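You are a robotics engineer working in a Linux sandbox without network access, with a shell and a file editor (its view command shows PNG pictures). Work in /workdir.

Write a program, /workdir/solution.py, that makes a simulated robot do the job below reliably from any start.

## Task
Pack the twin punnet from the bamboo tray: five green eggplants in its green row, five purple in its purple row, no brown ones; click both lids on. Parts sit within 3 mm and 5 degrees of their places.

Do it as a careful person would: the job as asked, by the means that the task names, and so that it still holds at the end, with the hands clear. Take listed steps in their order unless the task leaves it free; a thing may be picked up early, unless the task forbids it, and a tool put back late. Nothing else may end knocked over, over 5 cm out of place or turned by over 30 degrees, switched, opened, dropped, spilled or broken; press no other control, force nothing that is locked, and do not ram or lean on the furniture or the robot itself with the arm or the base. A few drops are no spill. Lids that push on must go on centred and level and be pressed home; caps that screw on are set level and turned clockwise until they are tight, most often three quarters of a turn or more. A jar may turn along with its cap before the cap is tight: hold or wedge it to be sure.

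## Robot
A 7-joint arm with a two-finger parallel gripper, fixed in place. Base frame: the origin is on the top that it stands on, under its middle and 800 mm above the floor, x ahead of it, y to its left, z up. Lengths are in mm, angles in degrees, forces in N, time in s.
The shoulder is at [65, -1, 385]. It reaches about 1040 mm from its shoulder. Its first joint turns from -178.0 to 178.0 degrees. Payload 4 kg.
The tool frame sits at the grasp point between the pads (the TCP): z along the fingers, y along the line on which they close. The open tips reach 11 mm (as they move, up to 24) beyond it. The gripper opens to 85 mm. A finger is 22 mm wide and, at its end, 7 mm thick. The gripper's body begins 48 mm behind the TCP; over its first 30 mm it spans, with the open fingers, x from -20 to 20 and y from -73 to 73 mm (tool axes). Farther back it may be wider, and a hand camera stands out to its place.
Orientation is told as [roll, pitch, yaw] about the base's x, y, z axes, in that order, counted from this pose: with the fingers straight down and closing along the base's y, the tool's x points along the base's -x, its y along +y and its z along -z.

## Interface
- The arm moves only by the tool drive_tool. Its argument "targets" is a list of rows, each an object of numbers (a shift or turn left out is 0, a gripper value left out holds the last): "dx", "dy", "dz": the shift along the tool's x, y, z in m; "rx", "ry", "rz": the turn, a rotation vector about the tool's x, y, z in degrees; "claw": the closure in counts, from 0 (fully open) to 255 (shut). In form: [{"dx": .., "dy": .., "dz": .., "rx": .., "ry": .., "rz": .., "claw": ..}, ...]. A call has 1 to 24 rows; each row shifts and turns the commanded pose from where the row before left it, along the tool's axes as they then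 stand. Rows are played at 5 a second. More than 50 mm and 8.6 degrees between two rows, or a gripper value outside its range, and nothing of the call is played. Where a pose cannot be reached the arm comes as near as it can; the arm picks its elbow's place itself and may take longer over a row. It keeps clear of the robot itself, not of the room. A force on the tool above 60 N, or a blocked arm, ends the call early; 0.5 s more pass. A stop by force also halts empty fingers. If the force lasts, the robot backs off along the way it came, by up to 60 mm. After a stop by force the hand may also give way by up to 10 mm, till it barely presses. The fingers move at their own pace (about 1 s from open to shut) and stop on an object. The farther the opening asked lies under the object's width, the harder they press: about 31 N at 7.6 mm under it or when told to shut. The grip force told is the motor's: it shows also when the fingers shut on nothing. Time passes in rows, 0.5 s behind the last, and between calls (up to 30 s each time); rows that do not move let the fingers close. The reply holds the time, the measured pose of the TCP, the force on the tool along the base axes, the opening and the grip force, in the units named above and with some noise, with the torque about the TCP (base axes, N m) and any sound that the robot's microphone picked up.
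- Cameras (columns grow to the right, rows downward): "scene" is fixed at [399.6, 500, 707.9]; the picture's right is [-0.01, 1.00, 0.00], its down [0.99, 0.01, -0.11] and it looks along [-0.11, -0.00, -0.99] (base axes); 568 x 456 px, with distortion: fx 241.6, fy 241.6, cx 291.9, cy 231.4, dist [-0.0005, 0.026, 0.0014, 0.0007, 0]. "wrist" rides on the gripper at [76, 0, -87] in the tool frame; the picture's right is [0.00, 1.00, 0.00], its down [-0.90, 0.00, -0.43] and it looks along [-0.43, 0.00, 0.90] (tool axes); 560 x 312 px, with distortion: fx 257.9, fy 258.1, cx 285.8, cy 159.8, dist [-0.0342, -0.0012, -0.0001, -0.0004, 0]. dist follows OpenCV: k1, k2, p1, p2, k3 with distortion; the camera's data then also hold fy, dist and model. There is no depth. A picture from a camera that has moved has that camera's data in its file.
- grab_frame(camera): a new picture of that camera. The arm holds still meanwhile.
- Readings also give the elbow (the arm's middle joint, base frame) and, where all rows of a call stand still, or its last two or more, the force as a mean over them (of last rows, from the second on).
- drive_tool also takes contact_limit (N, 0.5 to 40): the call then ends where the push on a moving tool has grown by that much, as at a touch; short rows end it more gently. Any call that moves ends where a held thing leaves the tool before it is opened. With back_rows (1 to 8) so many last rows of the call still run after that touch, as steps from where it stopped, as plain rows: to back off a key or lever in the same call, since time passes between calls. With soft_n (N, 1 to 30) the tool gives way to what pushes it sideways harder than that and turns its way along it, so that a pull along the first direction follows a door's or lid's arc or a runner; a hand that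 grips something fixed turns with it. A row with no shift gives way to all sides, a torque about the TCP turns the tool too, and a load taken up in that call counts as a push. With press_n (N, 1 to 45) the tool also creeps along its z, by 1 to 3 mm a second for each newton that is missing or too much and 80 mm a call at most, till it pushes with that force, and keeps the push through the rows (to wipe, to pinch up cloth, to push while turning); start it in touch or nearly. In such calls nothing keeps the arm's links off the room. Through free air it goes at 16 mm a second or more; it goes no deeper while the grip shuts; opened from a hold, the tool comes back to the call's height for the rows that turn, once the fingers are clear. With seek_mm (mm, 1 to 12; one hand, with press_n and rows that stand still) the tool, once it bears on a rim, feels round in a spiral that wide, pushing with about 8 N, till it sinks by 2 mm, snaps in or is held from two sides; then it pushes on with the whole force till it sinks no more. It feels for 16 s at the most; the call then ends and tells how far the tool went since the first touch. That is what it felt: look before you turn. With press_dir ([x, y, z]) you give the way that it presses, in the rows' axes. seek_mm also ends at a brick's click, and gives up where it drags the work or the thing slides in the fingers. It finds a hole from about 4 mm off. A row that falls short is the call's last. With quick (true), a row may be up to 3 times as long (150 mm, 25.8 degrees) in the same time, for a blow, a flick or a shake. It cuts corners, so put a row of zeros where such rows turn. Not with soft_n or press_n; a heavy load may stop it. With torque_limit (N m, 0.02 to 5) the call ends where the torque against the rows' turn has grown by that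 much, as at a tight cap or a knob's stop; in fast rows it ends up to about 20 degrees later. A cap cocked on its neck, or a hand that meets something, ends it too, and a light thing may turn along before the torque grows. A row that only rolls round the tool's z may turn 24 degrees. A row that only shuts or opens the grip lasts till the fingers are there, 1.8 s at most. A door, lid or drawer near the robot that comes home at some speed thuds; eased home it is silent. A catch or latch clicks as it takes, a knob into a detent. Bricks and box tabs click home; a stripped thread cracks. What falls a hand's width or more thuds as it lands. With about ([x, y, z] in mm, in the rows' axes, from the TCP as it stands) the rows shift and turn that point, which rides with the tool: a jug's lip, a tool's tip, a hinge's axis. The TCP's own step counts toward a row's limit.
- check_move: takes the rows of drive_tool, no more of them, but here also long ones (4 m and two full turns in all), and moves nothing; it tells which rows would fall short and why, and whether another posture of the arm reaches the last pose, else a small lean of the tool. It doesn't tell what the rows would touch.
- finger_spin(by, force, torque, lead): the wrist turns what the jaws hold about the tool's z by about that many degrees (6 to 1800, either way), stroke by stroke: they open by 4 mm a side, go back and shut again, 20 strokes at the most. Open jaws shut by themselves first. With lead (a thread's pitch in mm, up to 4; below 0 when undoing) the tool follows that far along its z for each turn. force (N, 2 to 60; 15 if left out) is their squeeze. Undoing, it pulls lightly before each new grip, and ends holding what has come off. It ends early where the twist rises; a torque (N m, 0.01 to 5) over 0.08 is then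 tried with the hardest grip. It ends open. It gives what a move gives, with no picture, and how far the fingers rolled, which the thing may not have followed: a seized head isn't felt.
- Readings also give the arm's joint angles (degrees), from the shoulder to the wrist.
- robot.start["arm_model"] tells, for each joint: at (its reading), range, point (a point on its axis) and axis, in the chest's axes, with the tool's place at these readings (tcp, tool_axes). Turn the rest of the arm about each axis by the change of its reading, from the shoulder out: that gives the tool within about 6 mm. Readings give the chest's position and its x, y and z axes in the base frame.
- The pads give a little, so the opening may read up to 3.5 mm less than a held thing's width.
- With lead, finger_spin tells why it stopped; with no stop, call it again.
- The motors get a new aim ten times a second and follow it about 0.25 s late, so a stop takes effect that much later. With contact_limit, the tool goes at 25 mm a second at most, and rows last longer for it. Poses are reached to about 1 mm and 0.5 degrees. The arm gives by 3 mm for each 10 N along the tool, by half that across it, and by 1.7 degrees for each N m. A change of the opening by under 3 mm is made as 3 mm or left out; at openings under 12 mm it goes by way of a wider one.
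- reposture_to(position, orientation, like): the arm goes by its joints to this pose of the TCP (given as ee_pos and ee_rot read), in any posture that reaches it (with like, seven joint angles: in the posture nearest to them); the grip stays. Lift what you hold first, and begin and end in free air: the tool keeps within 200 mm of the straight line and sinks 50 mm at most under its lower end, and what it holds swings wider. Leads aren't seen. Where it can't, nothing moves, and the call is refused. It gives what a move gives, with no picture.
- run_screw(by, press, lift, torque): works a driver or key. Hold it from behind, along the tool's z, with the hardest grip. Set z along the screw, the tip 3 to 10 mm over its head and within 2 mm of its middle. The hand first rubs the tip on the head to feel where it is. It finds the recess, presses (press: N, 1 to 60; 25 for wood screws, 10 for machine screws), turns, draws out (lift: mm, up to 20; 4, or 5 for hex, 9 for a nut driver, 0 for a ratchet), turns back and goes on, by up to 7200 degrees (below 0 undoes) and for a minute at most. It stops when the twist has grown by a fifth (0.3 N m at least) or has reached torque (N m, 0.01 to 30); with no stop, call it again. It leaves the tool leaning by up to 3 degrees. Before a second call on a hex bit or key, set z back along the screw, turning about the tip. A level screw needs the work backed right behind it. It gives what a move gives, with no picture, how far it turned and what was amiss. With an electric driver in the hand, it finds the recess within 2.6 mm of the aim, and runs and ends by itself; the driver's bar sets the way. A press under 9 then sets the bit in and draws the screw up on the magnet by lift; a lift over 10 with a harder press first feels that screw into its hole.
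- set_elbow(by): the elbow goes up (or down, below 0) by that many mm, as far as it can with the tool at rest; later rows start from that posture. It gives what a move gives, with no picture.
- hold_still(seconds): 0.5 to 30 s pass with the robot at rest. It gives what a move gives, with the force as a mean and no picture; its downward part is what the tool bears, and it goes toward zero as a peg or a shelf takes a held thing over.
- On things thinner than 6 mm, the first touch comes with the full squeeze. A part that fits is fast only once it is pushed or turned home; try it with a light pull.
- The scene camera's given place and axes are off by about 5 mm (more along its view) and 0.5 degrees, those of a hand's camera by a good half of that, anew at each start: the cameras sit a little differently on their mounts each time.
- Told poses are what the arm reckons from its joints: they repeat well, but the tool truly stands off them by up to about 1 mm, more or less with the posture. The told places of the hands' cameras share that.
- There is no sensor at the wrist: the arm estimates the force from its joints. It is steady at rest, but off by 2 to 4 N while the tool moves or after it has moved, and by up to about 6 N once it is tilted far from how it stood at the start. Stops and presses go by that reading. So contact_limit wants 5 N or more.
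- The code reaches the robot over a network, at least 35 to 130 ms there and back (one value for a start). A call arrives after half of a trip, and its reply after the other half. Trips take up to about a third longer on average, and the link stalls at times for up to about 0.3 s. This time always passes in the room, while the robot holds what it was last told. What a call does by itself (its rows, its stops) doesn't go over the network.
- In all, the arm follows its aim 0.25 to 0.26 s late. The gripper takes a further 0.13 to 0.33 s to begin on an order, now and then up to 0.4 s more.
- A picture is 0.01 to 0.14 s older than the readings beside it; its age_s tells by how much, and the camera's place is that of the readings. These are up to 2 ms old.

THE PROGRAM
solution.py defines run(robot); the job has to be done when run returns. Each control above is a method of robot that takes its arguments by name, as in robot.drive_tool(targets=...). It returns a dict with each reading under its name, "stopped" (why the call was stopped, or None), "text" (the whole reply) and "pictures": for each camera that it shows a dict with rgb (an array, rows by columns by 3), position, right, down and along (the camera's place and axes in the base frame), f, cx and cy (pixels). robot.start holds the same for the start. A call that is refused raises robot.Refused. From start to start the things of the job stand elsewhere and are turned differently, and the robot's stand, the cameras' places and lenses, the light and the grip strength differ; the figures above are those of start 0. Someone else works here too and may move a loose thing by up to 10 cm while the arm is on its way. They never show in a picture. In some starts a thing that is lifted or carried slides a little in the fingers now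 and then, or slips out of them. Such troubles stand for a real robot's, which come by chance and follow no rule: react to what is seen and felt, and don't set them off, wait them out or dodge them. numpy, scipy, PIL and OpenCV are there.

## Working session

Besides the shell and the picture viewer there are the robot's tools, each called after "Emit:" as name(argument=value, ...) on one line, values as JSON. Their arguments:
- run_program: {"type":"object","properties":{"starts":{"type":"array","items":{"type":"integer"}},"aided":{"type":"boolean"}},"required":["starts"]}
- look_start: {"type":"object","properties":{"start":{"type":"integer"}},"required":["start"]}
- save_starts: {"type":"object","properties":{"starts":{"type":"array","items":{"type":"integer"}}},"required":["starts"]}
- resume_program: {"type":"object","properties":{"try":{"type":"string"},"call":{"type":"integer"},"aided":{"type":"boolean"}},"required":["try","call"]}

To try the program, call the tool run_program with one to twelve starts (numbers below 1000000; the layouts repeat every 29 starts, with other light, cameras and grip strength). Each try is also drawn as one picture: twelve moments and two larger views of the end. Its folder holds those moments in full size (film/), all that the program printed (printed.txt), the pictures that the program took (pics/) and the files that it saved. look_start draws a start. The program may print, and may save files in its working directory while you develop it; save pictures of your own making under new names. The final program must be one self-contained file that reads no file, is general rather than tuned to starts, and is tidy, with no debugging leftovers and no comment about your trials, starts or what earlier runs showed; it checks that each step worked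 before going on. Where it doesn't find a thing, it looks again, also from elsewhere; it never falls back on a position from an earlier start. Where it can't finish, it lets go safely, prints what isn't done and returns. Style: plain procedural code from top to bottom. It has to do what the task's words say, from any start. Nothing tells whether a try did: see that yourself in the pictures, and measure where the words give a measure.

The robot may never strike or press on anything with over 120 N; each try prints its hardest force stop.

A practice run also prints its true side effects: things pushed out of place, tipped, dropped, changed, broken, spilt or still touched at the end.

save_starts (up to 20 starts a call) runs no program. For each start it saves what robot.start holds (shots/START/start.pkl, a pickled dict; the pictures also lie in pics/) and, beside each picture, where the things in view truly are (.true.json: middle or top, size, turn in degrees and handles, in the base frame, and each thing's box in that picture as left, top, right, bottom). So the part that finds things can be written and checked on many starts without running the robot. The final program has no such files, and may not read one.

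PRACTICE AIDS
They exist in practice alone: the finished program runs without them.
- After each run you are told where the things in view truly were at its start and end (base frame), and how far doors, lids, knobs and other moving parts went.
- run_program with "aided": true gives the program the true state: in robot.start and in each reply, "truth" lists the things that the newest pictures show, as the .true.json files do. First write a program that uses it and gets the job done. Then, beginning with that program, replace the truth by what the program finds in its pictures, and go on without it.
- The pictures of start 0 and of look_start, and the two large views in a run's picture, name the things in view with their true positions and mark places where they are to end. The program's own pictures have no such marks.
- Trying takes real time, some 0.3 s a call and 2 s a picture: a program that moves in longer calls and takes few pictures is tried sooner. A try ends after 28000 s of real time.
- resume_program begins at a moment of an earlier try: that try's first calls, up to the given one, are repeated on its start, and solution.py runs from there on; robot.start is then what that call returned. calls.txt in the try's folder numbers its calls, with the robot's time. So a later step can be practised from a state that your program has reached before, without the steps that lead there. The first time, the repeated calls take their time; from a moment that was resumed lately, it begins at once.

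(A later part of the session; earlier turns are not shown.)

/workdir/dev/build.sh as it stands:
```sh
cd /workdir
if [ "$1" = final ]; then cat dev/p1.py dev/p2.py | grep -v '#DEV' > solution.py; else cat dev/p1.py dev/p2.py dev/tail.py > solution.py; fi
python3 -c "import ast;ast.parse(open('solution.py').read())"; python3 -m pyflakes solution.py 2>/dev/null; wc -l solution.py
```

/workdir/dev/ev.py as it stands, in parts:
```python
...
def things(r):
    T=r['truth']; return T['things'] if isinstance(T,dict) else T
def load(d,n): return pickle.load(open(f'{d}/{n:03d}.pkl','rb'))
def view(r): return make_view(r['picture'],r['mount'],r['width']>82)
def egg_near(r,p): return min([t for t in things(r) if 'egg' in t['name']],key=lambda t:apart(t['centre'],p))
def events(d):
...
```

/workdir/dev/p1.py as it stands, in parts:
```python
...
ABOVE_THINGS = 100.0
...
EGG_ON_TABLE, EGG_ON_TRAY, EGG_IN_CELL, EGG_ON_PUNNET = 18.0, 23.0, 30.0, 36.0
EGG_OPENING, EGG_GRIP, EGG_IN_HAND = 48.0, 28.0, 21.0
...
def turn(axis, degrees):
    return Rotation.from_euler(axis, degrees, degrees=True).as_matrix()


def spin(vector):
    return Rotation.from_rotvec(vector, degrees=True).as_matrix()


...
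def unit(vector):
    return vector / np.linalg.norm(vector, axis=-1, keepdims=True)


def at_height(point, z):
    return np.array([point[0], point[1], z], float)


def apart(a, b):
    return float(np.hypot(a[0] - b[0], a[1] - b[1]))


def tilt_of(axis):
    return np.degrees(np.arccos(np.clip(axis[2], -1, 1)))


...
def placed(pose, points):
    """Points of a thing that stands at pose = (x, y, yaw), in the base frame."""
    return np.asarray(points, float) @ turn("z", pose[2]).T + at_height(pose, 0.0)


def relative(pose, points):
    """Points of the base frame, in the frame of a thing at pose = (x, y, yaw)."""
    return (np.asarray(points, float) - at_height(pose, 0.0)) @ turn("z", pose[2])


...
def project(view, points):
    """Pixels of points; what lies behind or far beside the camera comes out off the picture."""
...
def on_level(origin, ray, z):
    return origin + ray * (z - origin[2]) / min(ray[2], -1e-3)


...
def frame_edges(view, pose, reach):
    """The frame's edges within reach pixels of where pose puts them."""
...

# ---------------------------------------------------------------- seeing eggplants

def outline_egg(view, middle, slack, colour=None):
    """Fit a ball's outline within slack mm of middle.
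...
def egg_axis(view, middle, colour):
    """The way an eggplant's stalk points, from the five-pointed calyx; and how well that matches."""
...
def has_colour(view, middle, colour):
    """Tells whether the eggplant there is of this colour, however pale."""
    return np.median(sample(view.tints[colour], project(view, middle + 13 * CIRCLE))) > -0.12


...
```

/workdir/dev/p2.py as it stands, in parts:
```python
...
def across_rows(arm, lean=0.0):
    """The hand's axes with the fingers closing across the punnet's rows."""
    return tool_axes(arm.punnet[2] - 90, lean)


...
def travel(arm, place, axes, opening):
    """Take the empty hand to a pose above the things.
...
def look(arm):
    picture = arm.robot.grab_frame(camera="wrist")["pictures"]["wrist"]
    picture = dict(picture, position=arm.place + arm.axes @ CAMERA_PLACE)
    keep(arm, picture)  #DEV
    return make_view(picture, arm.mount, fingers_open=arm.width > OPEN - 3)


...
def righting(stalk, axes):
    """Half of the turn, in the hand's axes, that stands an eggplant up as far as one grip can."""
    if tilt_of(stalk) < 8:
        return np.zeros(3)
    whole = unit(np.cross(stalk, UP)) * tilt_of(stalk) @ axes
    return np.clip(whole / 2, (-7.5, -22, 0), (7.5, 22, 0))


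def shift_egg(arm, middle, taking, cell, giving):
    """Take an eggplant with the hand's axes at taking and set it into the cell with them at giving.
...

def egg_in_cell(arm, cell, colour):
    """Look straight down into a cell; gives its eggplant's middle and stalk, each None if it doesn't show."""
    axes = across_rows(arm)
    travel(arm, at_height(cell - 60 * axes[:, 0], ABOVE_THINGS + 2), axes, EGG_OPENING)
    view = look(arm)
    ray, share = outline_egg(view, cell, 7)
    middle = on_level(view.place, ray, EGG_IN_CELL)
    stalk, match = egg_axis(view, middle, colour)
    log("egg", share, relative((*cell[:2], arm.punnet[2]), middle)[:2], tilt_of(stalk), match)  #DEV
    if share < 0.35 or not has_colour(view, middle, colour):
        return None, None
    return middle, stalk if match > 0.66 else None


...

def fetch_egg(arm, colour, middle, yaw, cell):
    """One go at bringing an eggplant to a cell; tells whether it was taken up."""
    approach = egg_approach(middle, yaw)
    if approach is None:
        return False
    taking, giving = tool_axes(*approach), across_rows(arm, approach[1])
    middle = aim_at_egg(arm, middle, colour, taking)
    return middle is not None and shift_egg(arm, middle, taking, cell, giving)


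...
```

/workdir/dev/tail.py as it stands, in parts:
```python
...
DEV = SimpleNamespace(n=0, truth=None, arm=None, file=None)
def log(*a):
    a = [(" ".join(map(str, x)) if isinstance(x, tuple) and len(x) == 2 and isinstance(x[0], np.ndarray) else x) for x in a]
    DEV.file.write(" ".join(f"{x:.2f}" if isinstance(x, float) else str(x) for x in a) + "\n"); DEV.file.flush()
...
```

Emit:
run_program(starts=[152,181,210,155,156,157])

```text
start 152: the program ran to its end; ended at 402 s after 346 calls; force stops 0; side effects: none; picture: runs/029_start152/film.png
truly, at the start (base frame, mm): trimmed eggplant middle [407.0, 520.0, 24.0], turned 14.0 degrees; trimmed eggplant middle [369.0, 480.0, 24.0], turned 153.0 degrees; trimmed eggplant middle [332.0, 438.0, 24.0], turned -21.0 degrees; trimmed eggplant middle [414.0, 441.0, 24.0], turned 48.0 degrees; trimmed eggplant middle [374.0, 399.0, 24.0], turned 40.0 degrees; trimmed eggplant middle [499.0, 441.0, 24.0], turned -101.0 degrees; trimmed eggplant middle [458.0, 400.0, 24.0], turned -48.0 degrees; trimmed eggplant middle [417.0, 354.0, 24.0], turned 126.0 degrees; trimmed eggplant middle [498.0, 361.0, 24.0], turned -161.0 degrees; trimmed eggplant middle [459.0, 319.0, 24.0], turned -135.0 degrees; punnet lid middle [270.0, 126.0, 21.0], turned -139.0 degrees; punnet lid middle [211.0, 56.0, 21.0], turned -130.0 degrees; twin punnet middle [308.0, 262.0, 18.0], turned -135.0 degrees; bamboo tray middle [435.0, 419.0, 8.0], turned -133.0 degrees; spoiled eggplant middle [454.0, 483.0, 24.0], turned 147.0 degrees; spoiled eggplant middle [538.0, 402.0, 24.0], turned 176.0 degrees
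truly, at the end (base frame, mm): trimmed eggplant middle [270.0, 343.0, 31.0], turned 14.0 degrees; trimmed eggplant middle [288.0, 240.0, 31.0], turned 154.0 degrees; trimmed eggplant middle [391.0, 225.0, 31.0], turned -21.0 degrees; trimmed eggplant middle [257.0, 270.0, 31.0], turned 48.0 degrees; trimmed eggplant middle [360.0, 254.0, 31.0], turned 40.0 degrees; trimmed eggplant middle [226.0, 301.0, 31.0], turned -102.0 degrees; trimmed eggplant middle [300.0, 314.0, 31.0], turned -48.0 degrees; trimmed eggplant middle [346.0, 180.0, 31.0], turned 125.0 degrees; trimmed eggplant middle [330.0, 284.0, 31.0], turned -161.0 degrees; trimmed eggplant middle [316.0, 210.0, 31.0], turned -135.0 degrees; punnet lid middle [331.0, 284.0, 39.0], turned -135.0 degrees; punnet lid middle [287.0, 240.0, 39.0], turned -135.0 degrees; twin punnet middle [309.0, 262.0, 18.0], turned -135.0 degrees; bamboo tray middle [435.0, 419.0, 8.0], turned -133.0 degrees; spoiled eggplant middle [454.0, 483.0, 24.0], turned 147.0 degrees; spoiled eggplant middle [538.0, 402.0, 24.0], turned 176.0 degrees
truly, parts that move: scale needle turns from -60 (shut) to 410 (open) degrees: -0 at the start, -0 to -0 on the way, -0 at the end

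start 181: the program ran to its end; ended at 443 s after 357 calls; force stops 0; side effects: none; picture: runs/029_start181/film.png
truly, at the start (base frame, mm): trimmed eggplant middle [407.0, 520.0, 24.0], turned 14.0 degrees; trimmed eggplant middle [369.0, 480.0, 24.0], turned 153.0 degrees; trimmed eggplant middle [332.0, 438.0, 24.0], turned -21.0 degrees; trimmed eggplant middle [414.0, 441.0, 24.0], turned 48.0 degrees; trimmed eggplant middle [374.0, 399.0, 24.0], turned 40.0 degrees; trimmed eggplant middle [499.0, 441.0, 24.0], turned -101.0 degrees; trimmed eggplant middle [458.0, 400.0, 24.0], turned -48.0 degrees; trimmed eggplant middle [417.0, 354.0, 24.0], turned 126.0 degrees; trimmed eggplant middle [498.0, 361.0, 24.0], turned -161.0 degrees; trimmed eggplant middle [459.0, 319.0, 24.0], turned -135.0 degrees; punnet lid middle [270.0, 126.0, 21.0], turned -139.0 degrees; punnet lid middle [211.0, 56.0, 21.0], turned -130.0 degrees; spoiled eggplant middle [538.0, 402.0, 24.0], turned 176.0 degrees; bamboo tray middle [435.0, 419.0, 8.0], turned -133.0 degrees; twin punnet middle [308.0, 262.0, 18.0], turned -135.0 degrees; spoiled eggplant middle [454.0, 483.0, 24.0], turned 147.0 degrees
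truly, at the end (base frame, mm): trimmed eggplant middle [271.0, 344.0, 31.0], turned 13.0 degrees; trimmed eggplant middle [288.0, 240.0, 31.0], turned 153.0 degrees; trimmed eggplant middle [391.0, 224.0, 31.0], turned -22.0 degrees; trimmed eggplant middle [257.0, 271.0, 31.0], turned 49.0 degrees; trimmed eggplant middle [361.0, 254.0, 31.0], turned 40.0 degrees; trimmed eggplant middle [226.0, 300.0, 31.0], turned -101.0 degrees; trimmed eggplant middle [301.0, 314.0, 31.0], turned -49.0 degrees; trimmed eggplant middle [348.0, 180.0, 31.0], turned 126.0 degrees; trimmed eggplant middle [330.0, 283.0, 31.0], turned -161.0 degrees; trimmed eggplant middle [317.0, 210.0, 31.0], turned -135.0 degrees; punnet lid middle [331.0, 284.0, 39.0], turned -135.0 degrees; punnet lid middle [287.0, 240.0, 39.0], turned -135.0 degrees; twin punnet middle [309.0, 262.0, 18.0], turned -135.0 degrees; bamboo tray middle [435.0, 419.0, 8.0], turned -133.0 degrees; spoiled eggplant middle [454.0, 483.0, 24.0], turned 147.0 degrees; spoiled eggplant middle [538.0, 402.0, 24.0], turned 176.0 degrees
truly, parts that move: scale needle turns from -60 (shut) to 410 (open) degrees: -0 at the start, -0 to -0 on the way, -0 at the end

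start 210: the program ran to its end; ended at 388 s after 336 calls; force stops 0; side effects: none; picture: runs/029_start210/film.png
truly, at the start (base frame, mm): trimmed eggplant middle [407.0, 520.0, 24.0], turned 14.0 degrees; trimmed eggplant middle [369.0, 480.0, 24.0], turned 153.0 degrees; trimmed eggplant middle [332.0, 438.0, 24.0], turned -21.0 degrees; trimmed eggplant middle [414.0, 441.0, 24.0], turned 48.0 degrees; trimmed eggplant middle [374.0, 399.0, 24.0], turned 40.0 degrees; trimmed eggplant middle [499.0, 441.0, 24.0], turned -101.0 degrees; trimmed eggplant middle [458.0, 400.0, 24.0], turned -48.0 degrees; trimmed eggplant middle [417.0, 354.0, 24.0], turned 126.0 degrees; trimmed eggplant middle [498.0, 361.0, 24.0], turned -161.0 degrees; trimmed eggplant middle [459.0, 319.0, 24.0], turned -135.0 degrees; punnet lid middle [270.0, 126.0, 21.0], turned -139.0 degrees; punnet lid middle [211.0, 56.0, 21.0], turned -130.0 degrees; spoiled eggplant middle [454.0, 483.0, 24.0], turned 147.0 degrees; bamboo tray middle [435.0, 419.0, 8.0], turned -133.0 degrees; twin punnet middle [308.0, 262.0, 18.0], turned -135.0 degrees; spoiled eggplant middle [538.0, 402.0, 24.0], turned 176.0 degrees
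truly, at the end (base frame, mm): trimmed eggplant middle [270.0, 344.0, 31.0], turned 14.0 degrees; trimmed eggplant middle [287.0, 242.0, 31.0], turned 152.0 degrees; trimmed eggplant middle [391.0, 224.0, 31.0], turned -22.0 degrees; trimmed eggplant middle [257.0, 272.0, 31.0], turned 52.0 degrees; trimmed eggplant middle [362.0, 255.0, 31.0], turned 40.0 degrees; trimmed eggplant middle [226.0, 300.0, 31.0], turned -100.0 degrees; trimmed eggplant middle [331.0, 285.0, 31.0], turned -48.0 degrees; trimmed eggplant middle [346.0, 180.0, 31.0], turned 125.0 degrees; trimmed eggplant middle [301.0, 315.0, 31.0], turned -161.0 degrees; trimmed eggplant middle [317.0, 211.0, 31.0], turned -135.0 degrees; punnet lid middle [331.0, 284.0, 39.0], turned -135.0 degrees; punnet lid middle [287.0, 240.0, 39.0], turned -135.0 degrees; twin punnet middle [309.0, 262.0, 18.0], turned -135.0 degrees; bamboo tray middle [435.0, 419.0, 8.0], turned -133.0 degrees; spoiled eggplant middle [454.0, 483.0, 24.0], turned 147.0 degrees; spoiled eggplant middle [538.0, 402.0, 24.0], turned 176.0 degrees
truly, parts that move: scale needle turns from -60 (shut) to 410 (open) degrees: -0 at the start, -0 to -0 on the way, -0 at the end; dial scale cradle slides from -2 (shut) to 16 (open) mm: -0 at the start, -0 to -0 on the way, -0 at the end

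start 155: the program ran to its end; ended at 385 s after 330 calls; force stops 0; side effects: none; picture: runs/029_start155/film.png
truly, at the start (base frame, mm): trimmed eggplant middle [506.0, 623.0, 24.0], turned 15.0 degrees; trimmed eggplant middle [469.0, 583.0, 24.0], turned 154.0 degrees; trimmed eggplant middle [432.0, 539.0, 24.0], turned -20.0 degrees; trimmed eggplant middle [514.0, 544.0, 24.0], turned 49.0 degrees; trimmed eggplant middle [475.0, 501.0, 24.0], turned 41.0 degrees; trimmed eggplant middle [599.0, 546.0, 24.0], turned -100.0 degrees; trimmed eggplant middle [559.0, 504.0, 24.0], turned -47.0 degrees; trimmed eggplant middle [519.0, 457.0, 24.0], turned 127.0 degrees; trimmed eggplant middle [600.0, 465.0, 24.0], turned -160.0 degrees; trimmed eggplant middle [562.0, 423.0, 24.0], turned -134.0 degrees; punnet lid middle [297.0, 295.0, 21.0], turned -137.0 degrees; punnet lid middle [202.0, 228.0, 21.0], turned -128.0 degrees; twin punnet middle [379.0, 403.0, 18.0], turned -135.0 degrees
truly, at the end (base frame, mm): trimmed eggplant middle [339.0, 486.0, 31.0], turned 95.0 degrees; trimmed eggplant middle [355.0, 382.0, 31.0], turned 154.0 degrees; trimmed eggplant middle [458.0, 364.0, 31.0], turned -20.0 degrees; trimmed eggplant middle [325.0, 412.0, 31.0], turned 49.0 degrees; trimmed eggplant middle [429.0, 395.0, 31.0], turned 39.0 degrees; trimmed eggplant middle [294.0, 441.0, 31.0], turned -11.0 degrees; trimmed eggplant middle [399.0, 426.0, 31.0], turned -48.0 degrees; trimmed eggplant middle [415.0, 321.0, 31.0], turned 126.0 degrees; trimmed eggplant middle [369.0, 456.0, 31.0], turned -160.0 degrees; trimmed eggplant middle [385.0, 351.0, 31.0], turned -133.0 degrees; punnet lid middle [401.0, 425.0, 39.0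], turned -135.0 degrees; punnet lid middle [357.0, 382.0, 39.0], turned -135.0 degrees; twin punnet middle [379.0, 404.0, 18.0], turned -135.0 degrees; bamboo tray middle [536.0, 522.0, 8.0], turned -132.0 degrees; spoiled eggplant middle [554.0, 587.0, 24.0], turned 148.0 degrees; spoiled eggplant middle [639.0, 507.0, 24.0], turned 177.0 degrees
truly, parts that move: scale needle turns from -60 (shut) to 410 (open) degrees: -0 at the start, -0 to -0 on the way, -0 at the end

start 156: the program ran to its end; ended at 420 s after 339 calls; force stops 0; side effects: none; picture: runs/029_start156/film.png
truly, at the start (base frame, mm): trimmed eggplant middle [531.0, 568.0, 24.0], turned 6.0 degrees; trimmed eggplant middle [488.0, 533.0, 24.0], turned 146.0 degrees; trimmed eggplant middle [445.0, 495.0, 24.0], turned -29.0 degrees; trimmed eggplant middle [527.0, 489.0, 24.0], turned 41.0 degrees; trimmed eggplant middle [483.0, 451.0, 24.0], turned 32.0 degrees; trimmed eggplant middle [612.0, 477.0, 24.0], turned -109.0 degrees; trimmed eggplant middle [566.0, 442.0, 24.0], turned -55.0 degrees; trimmed eggplant middle [519.0, 402.0, 24.0], turned 118.0 degrees; trimmed eggplant middle [600.0, 398.0, 24.0], turned -169.0 degrees; trimmed eggplant middle [557.0, 361.0, 24.0], turned -143.0 degrees; punnet lid middle [294.0, 244.0, 21.0], turned -137.0 degrees; punnet lid middle [245.0, 116.0, 21.0], turned -142.0 degrees; twin punnet middle [379.0, 332.0, 18.0], turned -135.0 degrees; bamboo tray middle [545.0, 464.0, 8.0], turned -140.0 degrees; spoiled eggplant middle [572.0, 524.0, 24.0], turned 139.0 degrees; spoiled eggplant middle [646.0, 433.0, 24.0], turned 168.0 degrees
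truly, at the end (base frame, mm): trimmed eggplant middle [342.0, 414.0, 31.0], turned 91.0 degrees; trimmed eggplant middle [328.0, 339.0, 31.0], turned 146.0 degrees; trimmed eggplant middle [431.0, 324.0, 31.0], turned -29.0 degrees; trimmed eggplant middle [358.0, 311.0, 31.0], turned 41.0 degrees; trimmed eggplant middle [462.0, 294.0, 31.0], turned 32.0 degrees; trimmed eggplant middle [297.0, 369.0, 31.0], turned -15.0 degrees; trimmed eggplant middle [372.0, 385.0, 31.0], turned -57.0 degrees; trimmed eggplant middle [387.0, 281.0, 31.0], turned 118.0 degrees; trimmed eggplant middle [401.0, 355.0, 31.0], turned -167.0 degrees; trimmed eggplant middle [418.0, 251.0, 31.0], turned -143.0 degrees; punnet lid middle [401.0, 355.0, 39.0], turned -135.0 degrees; punnet lid middle [358.0, 311.0, 39.0], turned -135.0 degrees; twin punnet middle [379.0, 333.0, 18.0], turned -135.0 degrees; bamboo tray middle [545.0, 464.0, 8.0], turned -140.0 degrees; spoiled eggplant middle [572.0, 524.0, 24.0], turned 139.0 degrees; spoiled eggplant middle [646.0, 433.0, 24.0], turned 168.0 degrees

start 157: the program ran to its end; ended at 384 s after 323 calls; force stops 0; side effects: none; picture: runs/029_start157/film.png
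truly, at the start (base frame, mm): trimmed eggplant middle [509.0, 560.0, 24.0], turned 15.0 degrees; trimmed eggplant middle [472.0, 519.0, 24.0], turned 155.0 degrees; trimmed eggplant middle [435.0, 476.0, 24.0], turned -20.0 degrees; trimmed eggplant middle [517.0, 481.0, 24.0], turned 49.0 degrees; trimmed eggplant middle [478.0, 438.0, 24.0], turned 41.0 degrees; trimmed eggplant middle [602.0, 483.0, 24.0], turned -100.0 degrees; trimmed eggplant middle [562.0, 441.0, 24.0], turned -47.0 degrees; trimmed eggplant middle [522.0, 394.0, 24.0], turned 127.0 degrees; trimmed eggplant middle [603.0, 402.0, 24.0], turned -160.0 degrees; trimmed eggplant middle [565.0, 360.0, 24.0], turned -134.0 degrees; punnet lid middle [293.0, 229.0, 21.0], turned -133.0 degrees; punnet lid middle [249.0, 142.0, 21.0], turned -145.0 degrees; twin punnet middle [379.0, 332.0, 18.0], turned -135.0 degrees; bamboo tray middle [539.0, 459.0, 8.0], turned -131.0 degrees
truly, at the end (base frame, mm): trimmed eggplant middle [340.0, 415.0, 31.0], turned 98.0 degrees; trimmed eggplant middle [358.0, 312.0, 31.0], turned 154.0 degrees; trimmed eggplant middle [462.0, 295.0, 31.0], turned -20.0 degrees; trimmed eggplant middle [327.0, 342.0, 31.0], turned 49.0 degrees; trimmed eggplant middle [432.0, 325.0, 31.0], turned 41.0 degrees; trimmed eggplant middle [297.0, 370.0, 31.0], turned -7.0 degrees; trimmed eggplant middle [401.0, 356.0, 31.0], turned -47.0 degrees; trimmed eggplant middle [419.0, 252.0, 31.0], turned 126.0 degrees; trimmed eggplant middle [371.0, 384.0, 31.0], turned -160.0 degrees; trimmed eggplant middle [387.0, 281.0, 31.0], turned -134.0 degrees; punnet lid middle [401.0, 355.0, 39.0], turned -135.0 degrees; punnet lid middle [357.0, 311.0, 39.0], turned -135.0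 degrees; twin punnet middle [379.0, 333.0, 18.0], turned -135.0 degrees; bamboo tray middle [539.0, 459.0, 8.0], turned -131.0 degrees; spoiled eggplant middle [556.0, 523.0, 24.0], turned 148.0 degrees; spoiled eggplant middle [642.0, 444.0, 24.0], turned 177.0 degrees
```

```bash
cd /workdir; python3 dev/sum.py 029; cat > dev/joints.py <<'E'
import sys,re,glob,numpy as np
for d in sorted(glob.glob(f'/workdir/runs/{sys.argv[1]}_start*')):
    L=open(d+'/log.txt').read()
    J=np.array([m.split() for m in re.findall(r' J \[(.*?)\]',L)],int)
    print(d.split('start')[-1],J.min(0),J.max(0),'swings',L.count('swing '),'reach',L.count('!! reach'))
E
python3 dev/joints.py 029; grep -h "!! " runs/029*/log.txt | cut -c1-200 | head
```

```text
152 eggs 10 grips 10 !! 0 lids (-90,5,0) U (-90,25,0) U held 4 ['snap', 'snap'] left 1  
155 eggs 10 grips 10 !! 0 lids U U U held 5 ['snap', 'snap'] left 0  
156 eggs 10 grips 11 !! 0 lids U (-90,20,0) U held 4 ['snap', 'snap'] left 0  
157 eggs 10 grips 10 !! 0 lids U (-90,20,0) U held 4 ['snap', 'snap'] left 0  
181 eggs 10 grips 10 !! 0 lids (-90,5,0) U (-90,25,0) U held 4 ['snap', 'snap'] left 0  
210 eggs 10 grips 10 !! 0 lids (-90,5,0) U (-90,25,0) U held 4 ['snap', 'snap'] left 0  
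152 [ -59   23  -96   63   -4  -12 -100] [ 54  66   8 144  56  73 116] swings 2 reach 0
155 [-27  29 -75  25  -3  -6 -95] [ 64  81   8 141  73  89  89] swings 1 reach 0
156 [-39  34 -79  25  -2  -2 -91] [ 48  80   2 142  57  92 101] swings 1 reach 0
157 [-40  35 -82  26   4  -5 -95] [ 46  80  -3 142  61  94  99] swings 1 reach 0
181 [-60  22 -95  63  -4 -12 -99] [ 54  66   8 144  55  73 116] swings 2 reach 0
210 [-60  23 -95  63  -5  -8 -99] [ 54  66   9 143  55  73 117] swings 2 reach 0
```

```bash
cd /workdir; grep -H "^punnet" runs/029*/log.txt runs/025*/log.txt runs/02[01]_start126/log.txt | sed 's/runs.//;s/.log.txt:punnet//'; grep "^egg\|^lid on row \[" runs/029_start155/log.txt | cut -c1-40 | tr '\n' '|'; grep -B6 -A3 "^swing" runs/029_start152/log.txt | tail -11 | cut -c1-150
```

```text
029_start152 [308.1 262.3  45.1] [ 1.6  2.6  2.4  0.  -0.   0.2] 122.25
029_start155 [377.6 402.4  44.9] [-1.2  3.6 -0.7  0.2 -0.1  0.2] 112.88
029_start156 [379.4 331.9  45.1] [ 2.6 -2.3 -2.  -0.  -0.1 -0.1] 125.50
029_start157 [379.2 332.3  45.1] [-0.7  0.8  0.7  0.2  0.3  0.2] 122.87
029_start181 [308.  261.6  45.1] [-1.9  1.1 -1.4 -0.2 -0.  -0.1] 123.88
029_start210 [308.3 261.8  45. ] [-0.3  1.5  1.1 -0.   0.1 -0.2] 120.38
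025_start131 [378.5 332.3  45. ] [ 0.2  1.9  5.4  0.2  0.1 -0.2] 122.50
025_start132 [503.3 -32.6  -0.1] [ 1.8  3.5  4.   0.2 -0.1 -0. ] 120.62
025_start133 [343.  296.5  45. ] [ 2.2  0.2  0.5 -0.   0.1  0.2] 123.25
025_start134 [343.8 297.3  44.9] [-0.1  1.1  2.3 -0.  -0.   0.1] 106.00
025_start135 [378.5 332.3  45. ] [ 0.2  3.3 -0.6 -0.1  0.1 -0.1] 120.25
025_start136 [378.9 332.8  45. ] [-0.7  1.5 -5.6  0.2 -0.   0.2] 116.25
025_start137 [503.1  67.6  -0.1] [-0.5  0.1 -5.9 -0.2  0.1  0.1] 121.62
025_start138 [379.  403.6  44.8] [ 0.8 -3.8 -1.2 -0.2  0.1  0.3] 116.12
025_start139 [503.4  65.2  -0.1] [-1.1  2.8  2.9 -0.1 -0.   0.1] 119.00
025_start140 [378.6 332.4  45.1] [-0.4  0.4 -2.6  0.1  0.1 -0.3] 112.50
025_start141 [378.2 332.6  45. ] [ 0.8  3.4 -1.2 -0.   0.5 -0. ] 118.75
025_start142 [342.7 368.   45. ] [ 0.9  1.4  5.   0.2 -0.  -0.1] 113.00
020_start126 [378.1 403.1  45.2] [1.2 1.3 0.8 0.2 0.3 0. ] 108.38
021_start126 [378.2 403.1  45.1] [0.8 1.  0.7 0.2 0.3 0.2] 114.00
egg 0.83 [-1.4  0. ] 3.89 0.91|egg 0.71 [-1.3  0.9] 0.77 0.92|egg 0.68 [-0.5  0. ] 3.82 0.95|egg 0.58 [-1.  -0.7] 3.84 0.94|egg 0.53 [-0.9  2.1] 5.35 0.92|egg 0.54 [-1.   1.5] 4.09 0.92|egg 0.82 [0.2 0.9] 3.62 0.84|egg 0.83 [-0.4  0. ] 2.81 0.84|egg 0.79 [-0.8  0.6] 4.03 0.90|egg 0.79 [-1.9  0.2] 3.55 0.94|egg 0.69 [-1.2  0.4] 3.63 0.91|egg 0.60 [-1.2 -0.4] 3.22 0.94|egg 0.49 [-1.1  1.8] 4.13 0.93|egg 0.51 [-0.5  1.3] 3.52 0.92|egg 0.76 [-2.2  0.1] 4.07 0.93|egg 0.79 [-1.4 -0.2] 3.66 0.91|egg 0.62 [-0.5 -0.1] 5.00 0.94|egg 0.79 [0.5 0.7] 3.21 0.82|egg 0.81 [-0.4  0. ] 2.80 0.84|egg 0.78 [-0.9  0.5] 4.04 0.90|lid on row [0.  2.9 5.4] [0. 0. 0.]|lid on row [-0.9 -1.8  1.2] [0.  0.  0.1|lid on row [-0.1 -1.4  0.1] [0. 0. 0.]|lid on row [-0.1 -1.6  1.4] [ 0.   0.  -|lid on row [ 0.4 -1.2 -0.2] [0.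 0. 0.]|--
  pic 3 call 9 
  move [315.6 256.9 148.2] [ 0.2 -0.6  0.3] [ 0.  -0.1  0.1] 85.00 [-1.6  0.6  0. ] None J [  9  46 -53 120  56  43  36]
  pic 4 call 11 
  move [249.1  83.3 281.4] [-0.1  0.2 -0.3] [-0.3  0.3  0.3] 85.00 [-2.   0.5 -1.1] None J [-59  50 -96 127  28  64  81]
  pic 5 call 13 
  move [310.6 261.9 230. ] [ 0.3  1.  -0.1] [0.3 0.  0.1] 85.00 [-1.7 -0.7  0.3] None J [  4  37 -62 115  42  54  47]
swing [311.  262.4 230.4] [ 34  23 -16 117   9  42  80]
  move [310.6 261.9 230. ] [-0.6 -0.5 -0.7] [ 0.  0. -0.] 85.00 [-1.7 -0.5  1.3] None J [ 34  23 -16 117   9  42  80]
  move [359.6 213.1 182.3] [ 0.1 -0.3 -0.3] [0.3 0.1 0.1] 85.00 [-1.1  0.1  0.8] None J [ -5  40 -32 111  -4  43 116]
  pic 6 call 18 
```

```bash
cd /workdir; cat > dev/t26.py <<'E'
import sys;sys.path.insert(0,'/workdir/dev')
from ev import *
from multiprocessing import Pool
def local(view,pose):
    shift=np.zeros(3)
    for reach in (5,2):
        points,pixels,across=frame_edges(view,pose+[*shift[:2],0],reach)
        def m(x): return np.r_[((project(view,placed(pose,points)+x)-pixels)*across).sum(1),x*0.7]
        shift=least_squares(m,shift,loss='cauchy',f_scale=0.5).x
    ends=np.sum(np.abs(points[:,1])>114.5) 
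    return shift@turn('z',pose[2]),len(points)
def job(d):
    A=[]
    for tag,n,l in events(d):
        if tag!='check': continue
        r=load(d,n)
        if not r['truth']: return
        p,R=r['ee'];q=p+60*R[:,0];t=egg_near(r,q);P=r['punnet']
        pu=[x for x in things(r) if x['name']=='twin punnet']
        if not pu or t['tilt']>4 or apart(t['centre'],q)>6: continue
        rel=relative((*pu[0]['centre'][:2],round(P[2]/45)*45),t['centre']);cell=np.array([np.sign(rel[0])*31,np.round(rel[1]/42.5)*42.5])
        v=[float(x) for x in re.findall(r'-?[\d.]+',l)]
        s,k=local(view(r),P)
        A.append(np.r_[rel[:2]-cell,v[1:3],s,k,np.sign(rel[0])])
    return d.split('start')[1],np.array(A)
D=sorted(glob.glob('runs/01[345]_start*')+glob.glob('runs/02[017]_start*'))
with Pool(8) as p: R=[r for r in p.map(job,D) if r and len(r[1])>5]
pickle.dump(R,open('dev/t26.pk','wb'))
M=np.array([a.mean(0) for s,a in R]);ALL=np.vstack([a for s,a in R])
np.set_printoptions(precision=2)
print(len(R),'true mean offsets: mean',M[:,:2].mean(0),'sd',M[:,:2].std(0),'max',np.abs(M[:,:2]).max(0),'within-run sd',np.mean([a[:,:2].std(0) for s,a in R],0))
e1=M[:,2:4]-M[:,:2];e2=e1-M[:,4:6]
print('per-run err plain',e1.mean(0),e1.std(0),'diff',e2.mean(0),e2.std(0))
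for c in (1,-1):
    B=ALL[ALL[:,-1]==c];e1=B[:,2:4]-B[:,:2];e2=e1-B[:,4:6]
    print(c,'true',B[:,:2].mean(0),B[:,:2].std(0),'plain',e1.mean(0),e1.std(0),'diff',e2.mean(0),e2.std(0),'z',B[:,6].mean().round(2),B[:,6].std().round(2),'n',B[:,7].min(),B[:,7].mean().round())
d='runs/029_start155'
S=[local(view(load(d,n)),load(d,n)['punnet'])[0] for tag,n,l in events(d) if tag=='check'];print('155',np.mean(S,0),np.std(S,0))
E
OMP_NUM_THREADS=1 OPENBLAS_NUM_THREADS=1 python3 dev/t26.py
```

```text
38 true mean offsets: mean [ 0.26 -0.08] sd [0.55 0.51] max [1.3  1.02] within-run sd [0.73 0.68]
per-run err plain [ 0.23 -0.08] [0.41 0.47] diff [ 0.13 -0.24] [0.32 0.32]
1 true [ 0.23 -0.2 ] [0.87 0.88] plain [0.46 0.1 ] [0.58 0.65] diff [ 0.23 -0.06] [0.49 0.58] z 0.27 0.22 n 47.0 90.0
-1 true [0.16 0.11] [0.96 0.83] plain [ 0.1  -0.34] [0.65 0.69] diff [ 0.09 -0.47] [0.56 0.67] z 0.33 0.3 n 50.0 91.0
155 [ 0.2  -0.7   0.47] [0.16 0.45 0.15]
```

```bash
cd /workdir; python3 - <<'E'
import sys;sys.path.insert(0,'/workdir/dev')
from ev import *
A=[]
for d in sorted(glob.glob('runs/01[345]_start*')+glob.glob('runs/02[017]_start*')):
    for tag,n,l in events(d):
        if tag!='check': continue
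        r=load(d,n)
        if not r['truth']: break
        p,R=r['ee'];q=p+60*R[:,0];t=egg_near(r,q)
        v=[float(x) for x in re.findall(r'-?[\d.]+',l)]
        if apart(t['centre'],q)<8 and v[-1]>0.66: A.append((t['tilt'],v[3]))
A=np.array(A)
print(len(A),'true tilts',dict(zip(*[x.tolist() for x in np.unique(np.minimum(A[:,0],20).astype(int),return_counts=True)])))
B=A[A[:,0]<=4,1];print('measured when resting',np.percentile(B,(5,50,90,97,99,100)))
print(sorted([(int(a),round(float(b),1)) for a,b in A if 4<a<20]))
E
python3 - <<'E'
p=open('/workdir/dev/p1.py').read()
def rep(a,b,n=1):
    global p
    assert p.count(a)==n,(a,p.count(a))
    p=p.replace(a,b)
rep('''# ---------------------------------------------------------------- seeing eggplants
''','''def frame_shift(view, pose):
    """How far from pose this one view shows the frame; what it shows beside it is off by the same."""
    shift = np.zeros(3)
    for reach in (5, 2):
        points, pixels, across = frame_edges(view, pose + at_height(shift, 0), reach)

        def misses(x):
            return np.r_[((project(view, placed(pose, points) + x) - pixels) * across).sum(1), 0.7 * x]

        shift = least_squares(misses, shift, loss="cauchy", f_scale=0.5).x
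    return at_height(shift, 0)


# ---------------------------------------------------------------- seeing eggplants
''')
open('/workdir/dev/p1.py','w').write(p)
p=open('/workdir/dev/p2.py').read()
i=p.index('def egg_in_cell(');j=p.index('def fetch_egg(')
p=p[:i]+'''def look_into_cell(arm, cell):
    axes = across_rows(arm)
    travel(arm, at_height(cell - 60 * axes[:, 0], ABOVE_THINGS + 2), axes, EGG_OPENING)
    return look(arm)


def seat_egg(arm, cell, colour):
    """Tell whether an eggplant is in this cell, and set it straight if it is off centre or tipped.

    Where no calyx shows, the fingers feel whether there is one.
    """
    upright, goal = across_rows(arm), cell
    for rounds_left in range(5, -1, -1):
        view = look_into_cell(arm, cell)
        ray, share = outline_egg(view, cell, 7)
        middle = on_level(view.place, ray, EGG_IN_CELL)
        stalk, match = egg_axis(view, middle, colour)
        offset = middle - cell - frame_shift(view, arm.punnet)
        log("egg", share, (offset @ turn("z", arm.punnet[2]))[:2], tilt_of(stalk), match)  #DEV
        if share < 0.35 or not has_colour(view, middle, colour):
            return False
        if match < 0.66:
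            return shift_egg(arm, middle, upright, cell, upright)
        if (np.linalg.norm(offset) < 2 and tilt_of(stalk) < 8) or not rounds_left:
            return True
        if tilt_of(stalk) < 8:
            goal = goal - 0.7 * unit(offset)
        half = righting(stalk, upright)
        shift_egg(arm, middle, upright @ spin(-half), goal, upright @ spin(half))


'''+p[j:]
open('/workdir/dev/p2.py','w').write(p)
E
```

```text
604 true tilts {3: 567, 12: 8, 16: 1, 20: 28}
measured when resting [2.2 3.5 5.1 6.4 7.5 9.2]
[(12, 9.7), (12, 10.3), (12, 11.0), (12, 12.6), (12, 12.7), (12, 12.8), (12, 13.4), (12, 13.9), (16, 16.8)]
```

```bash
cd /workdir; sh dev/build.sh
```

```text
1179 solution.py
```

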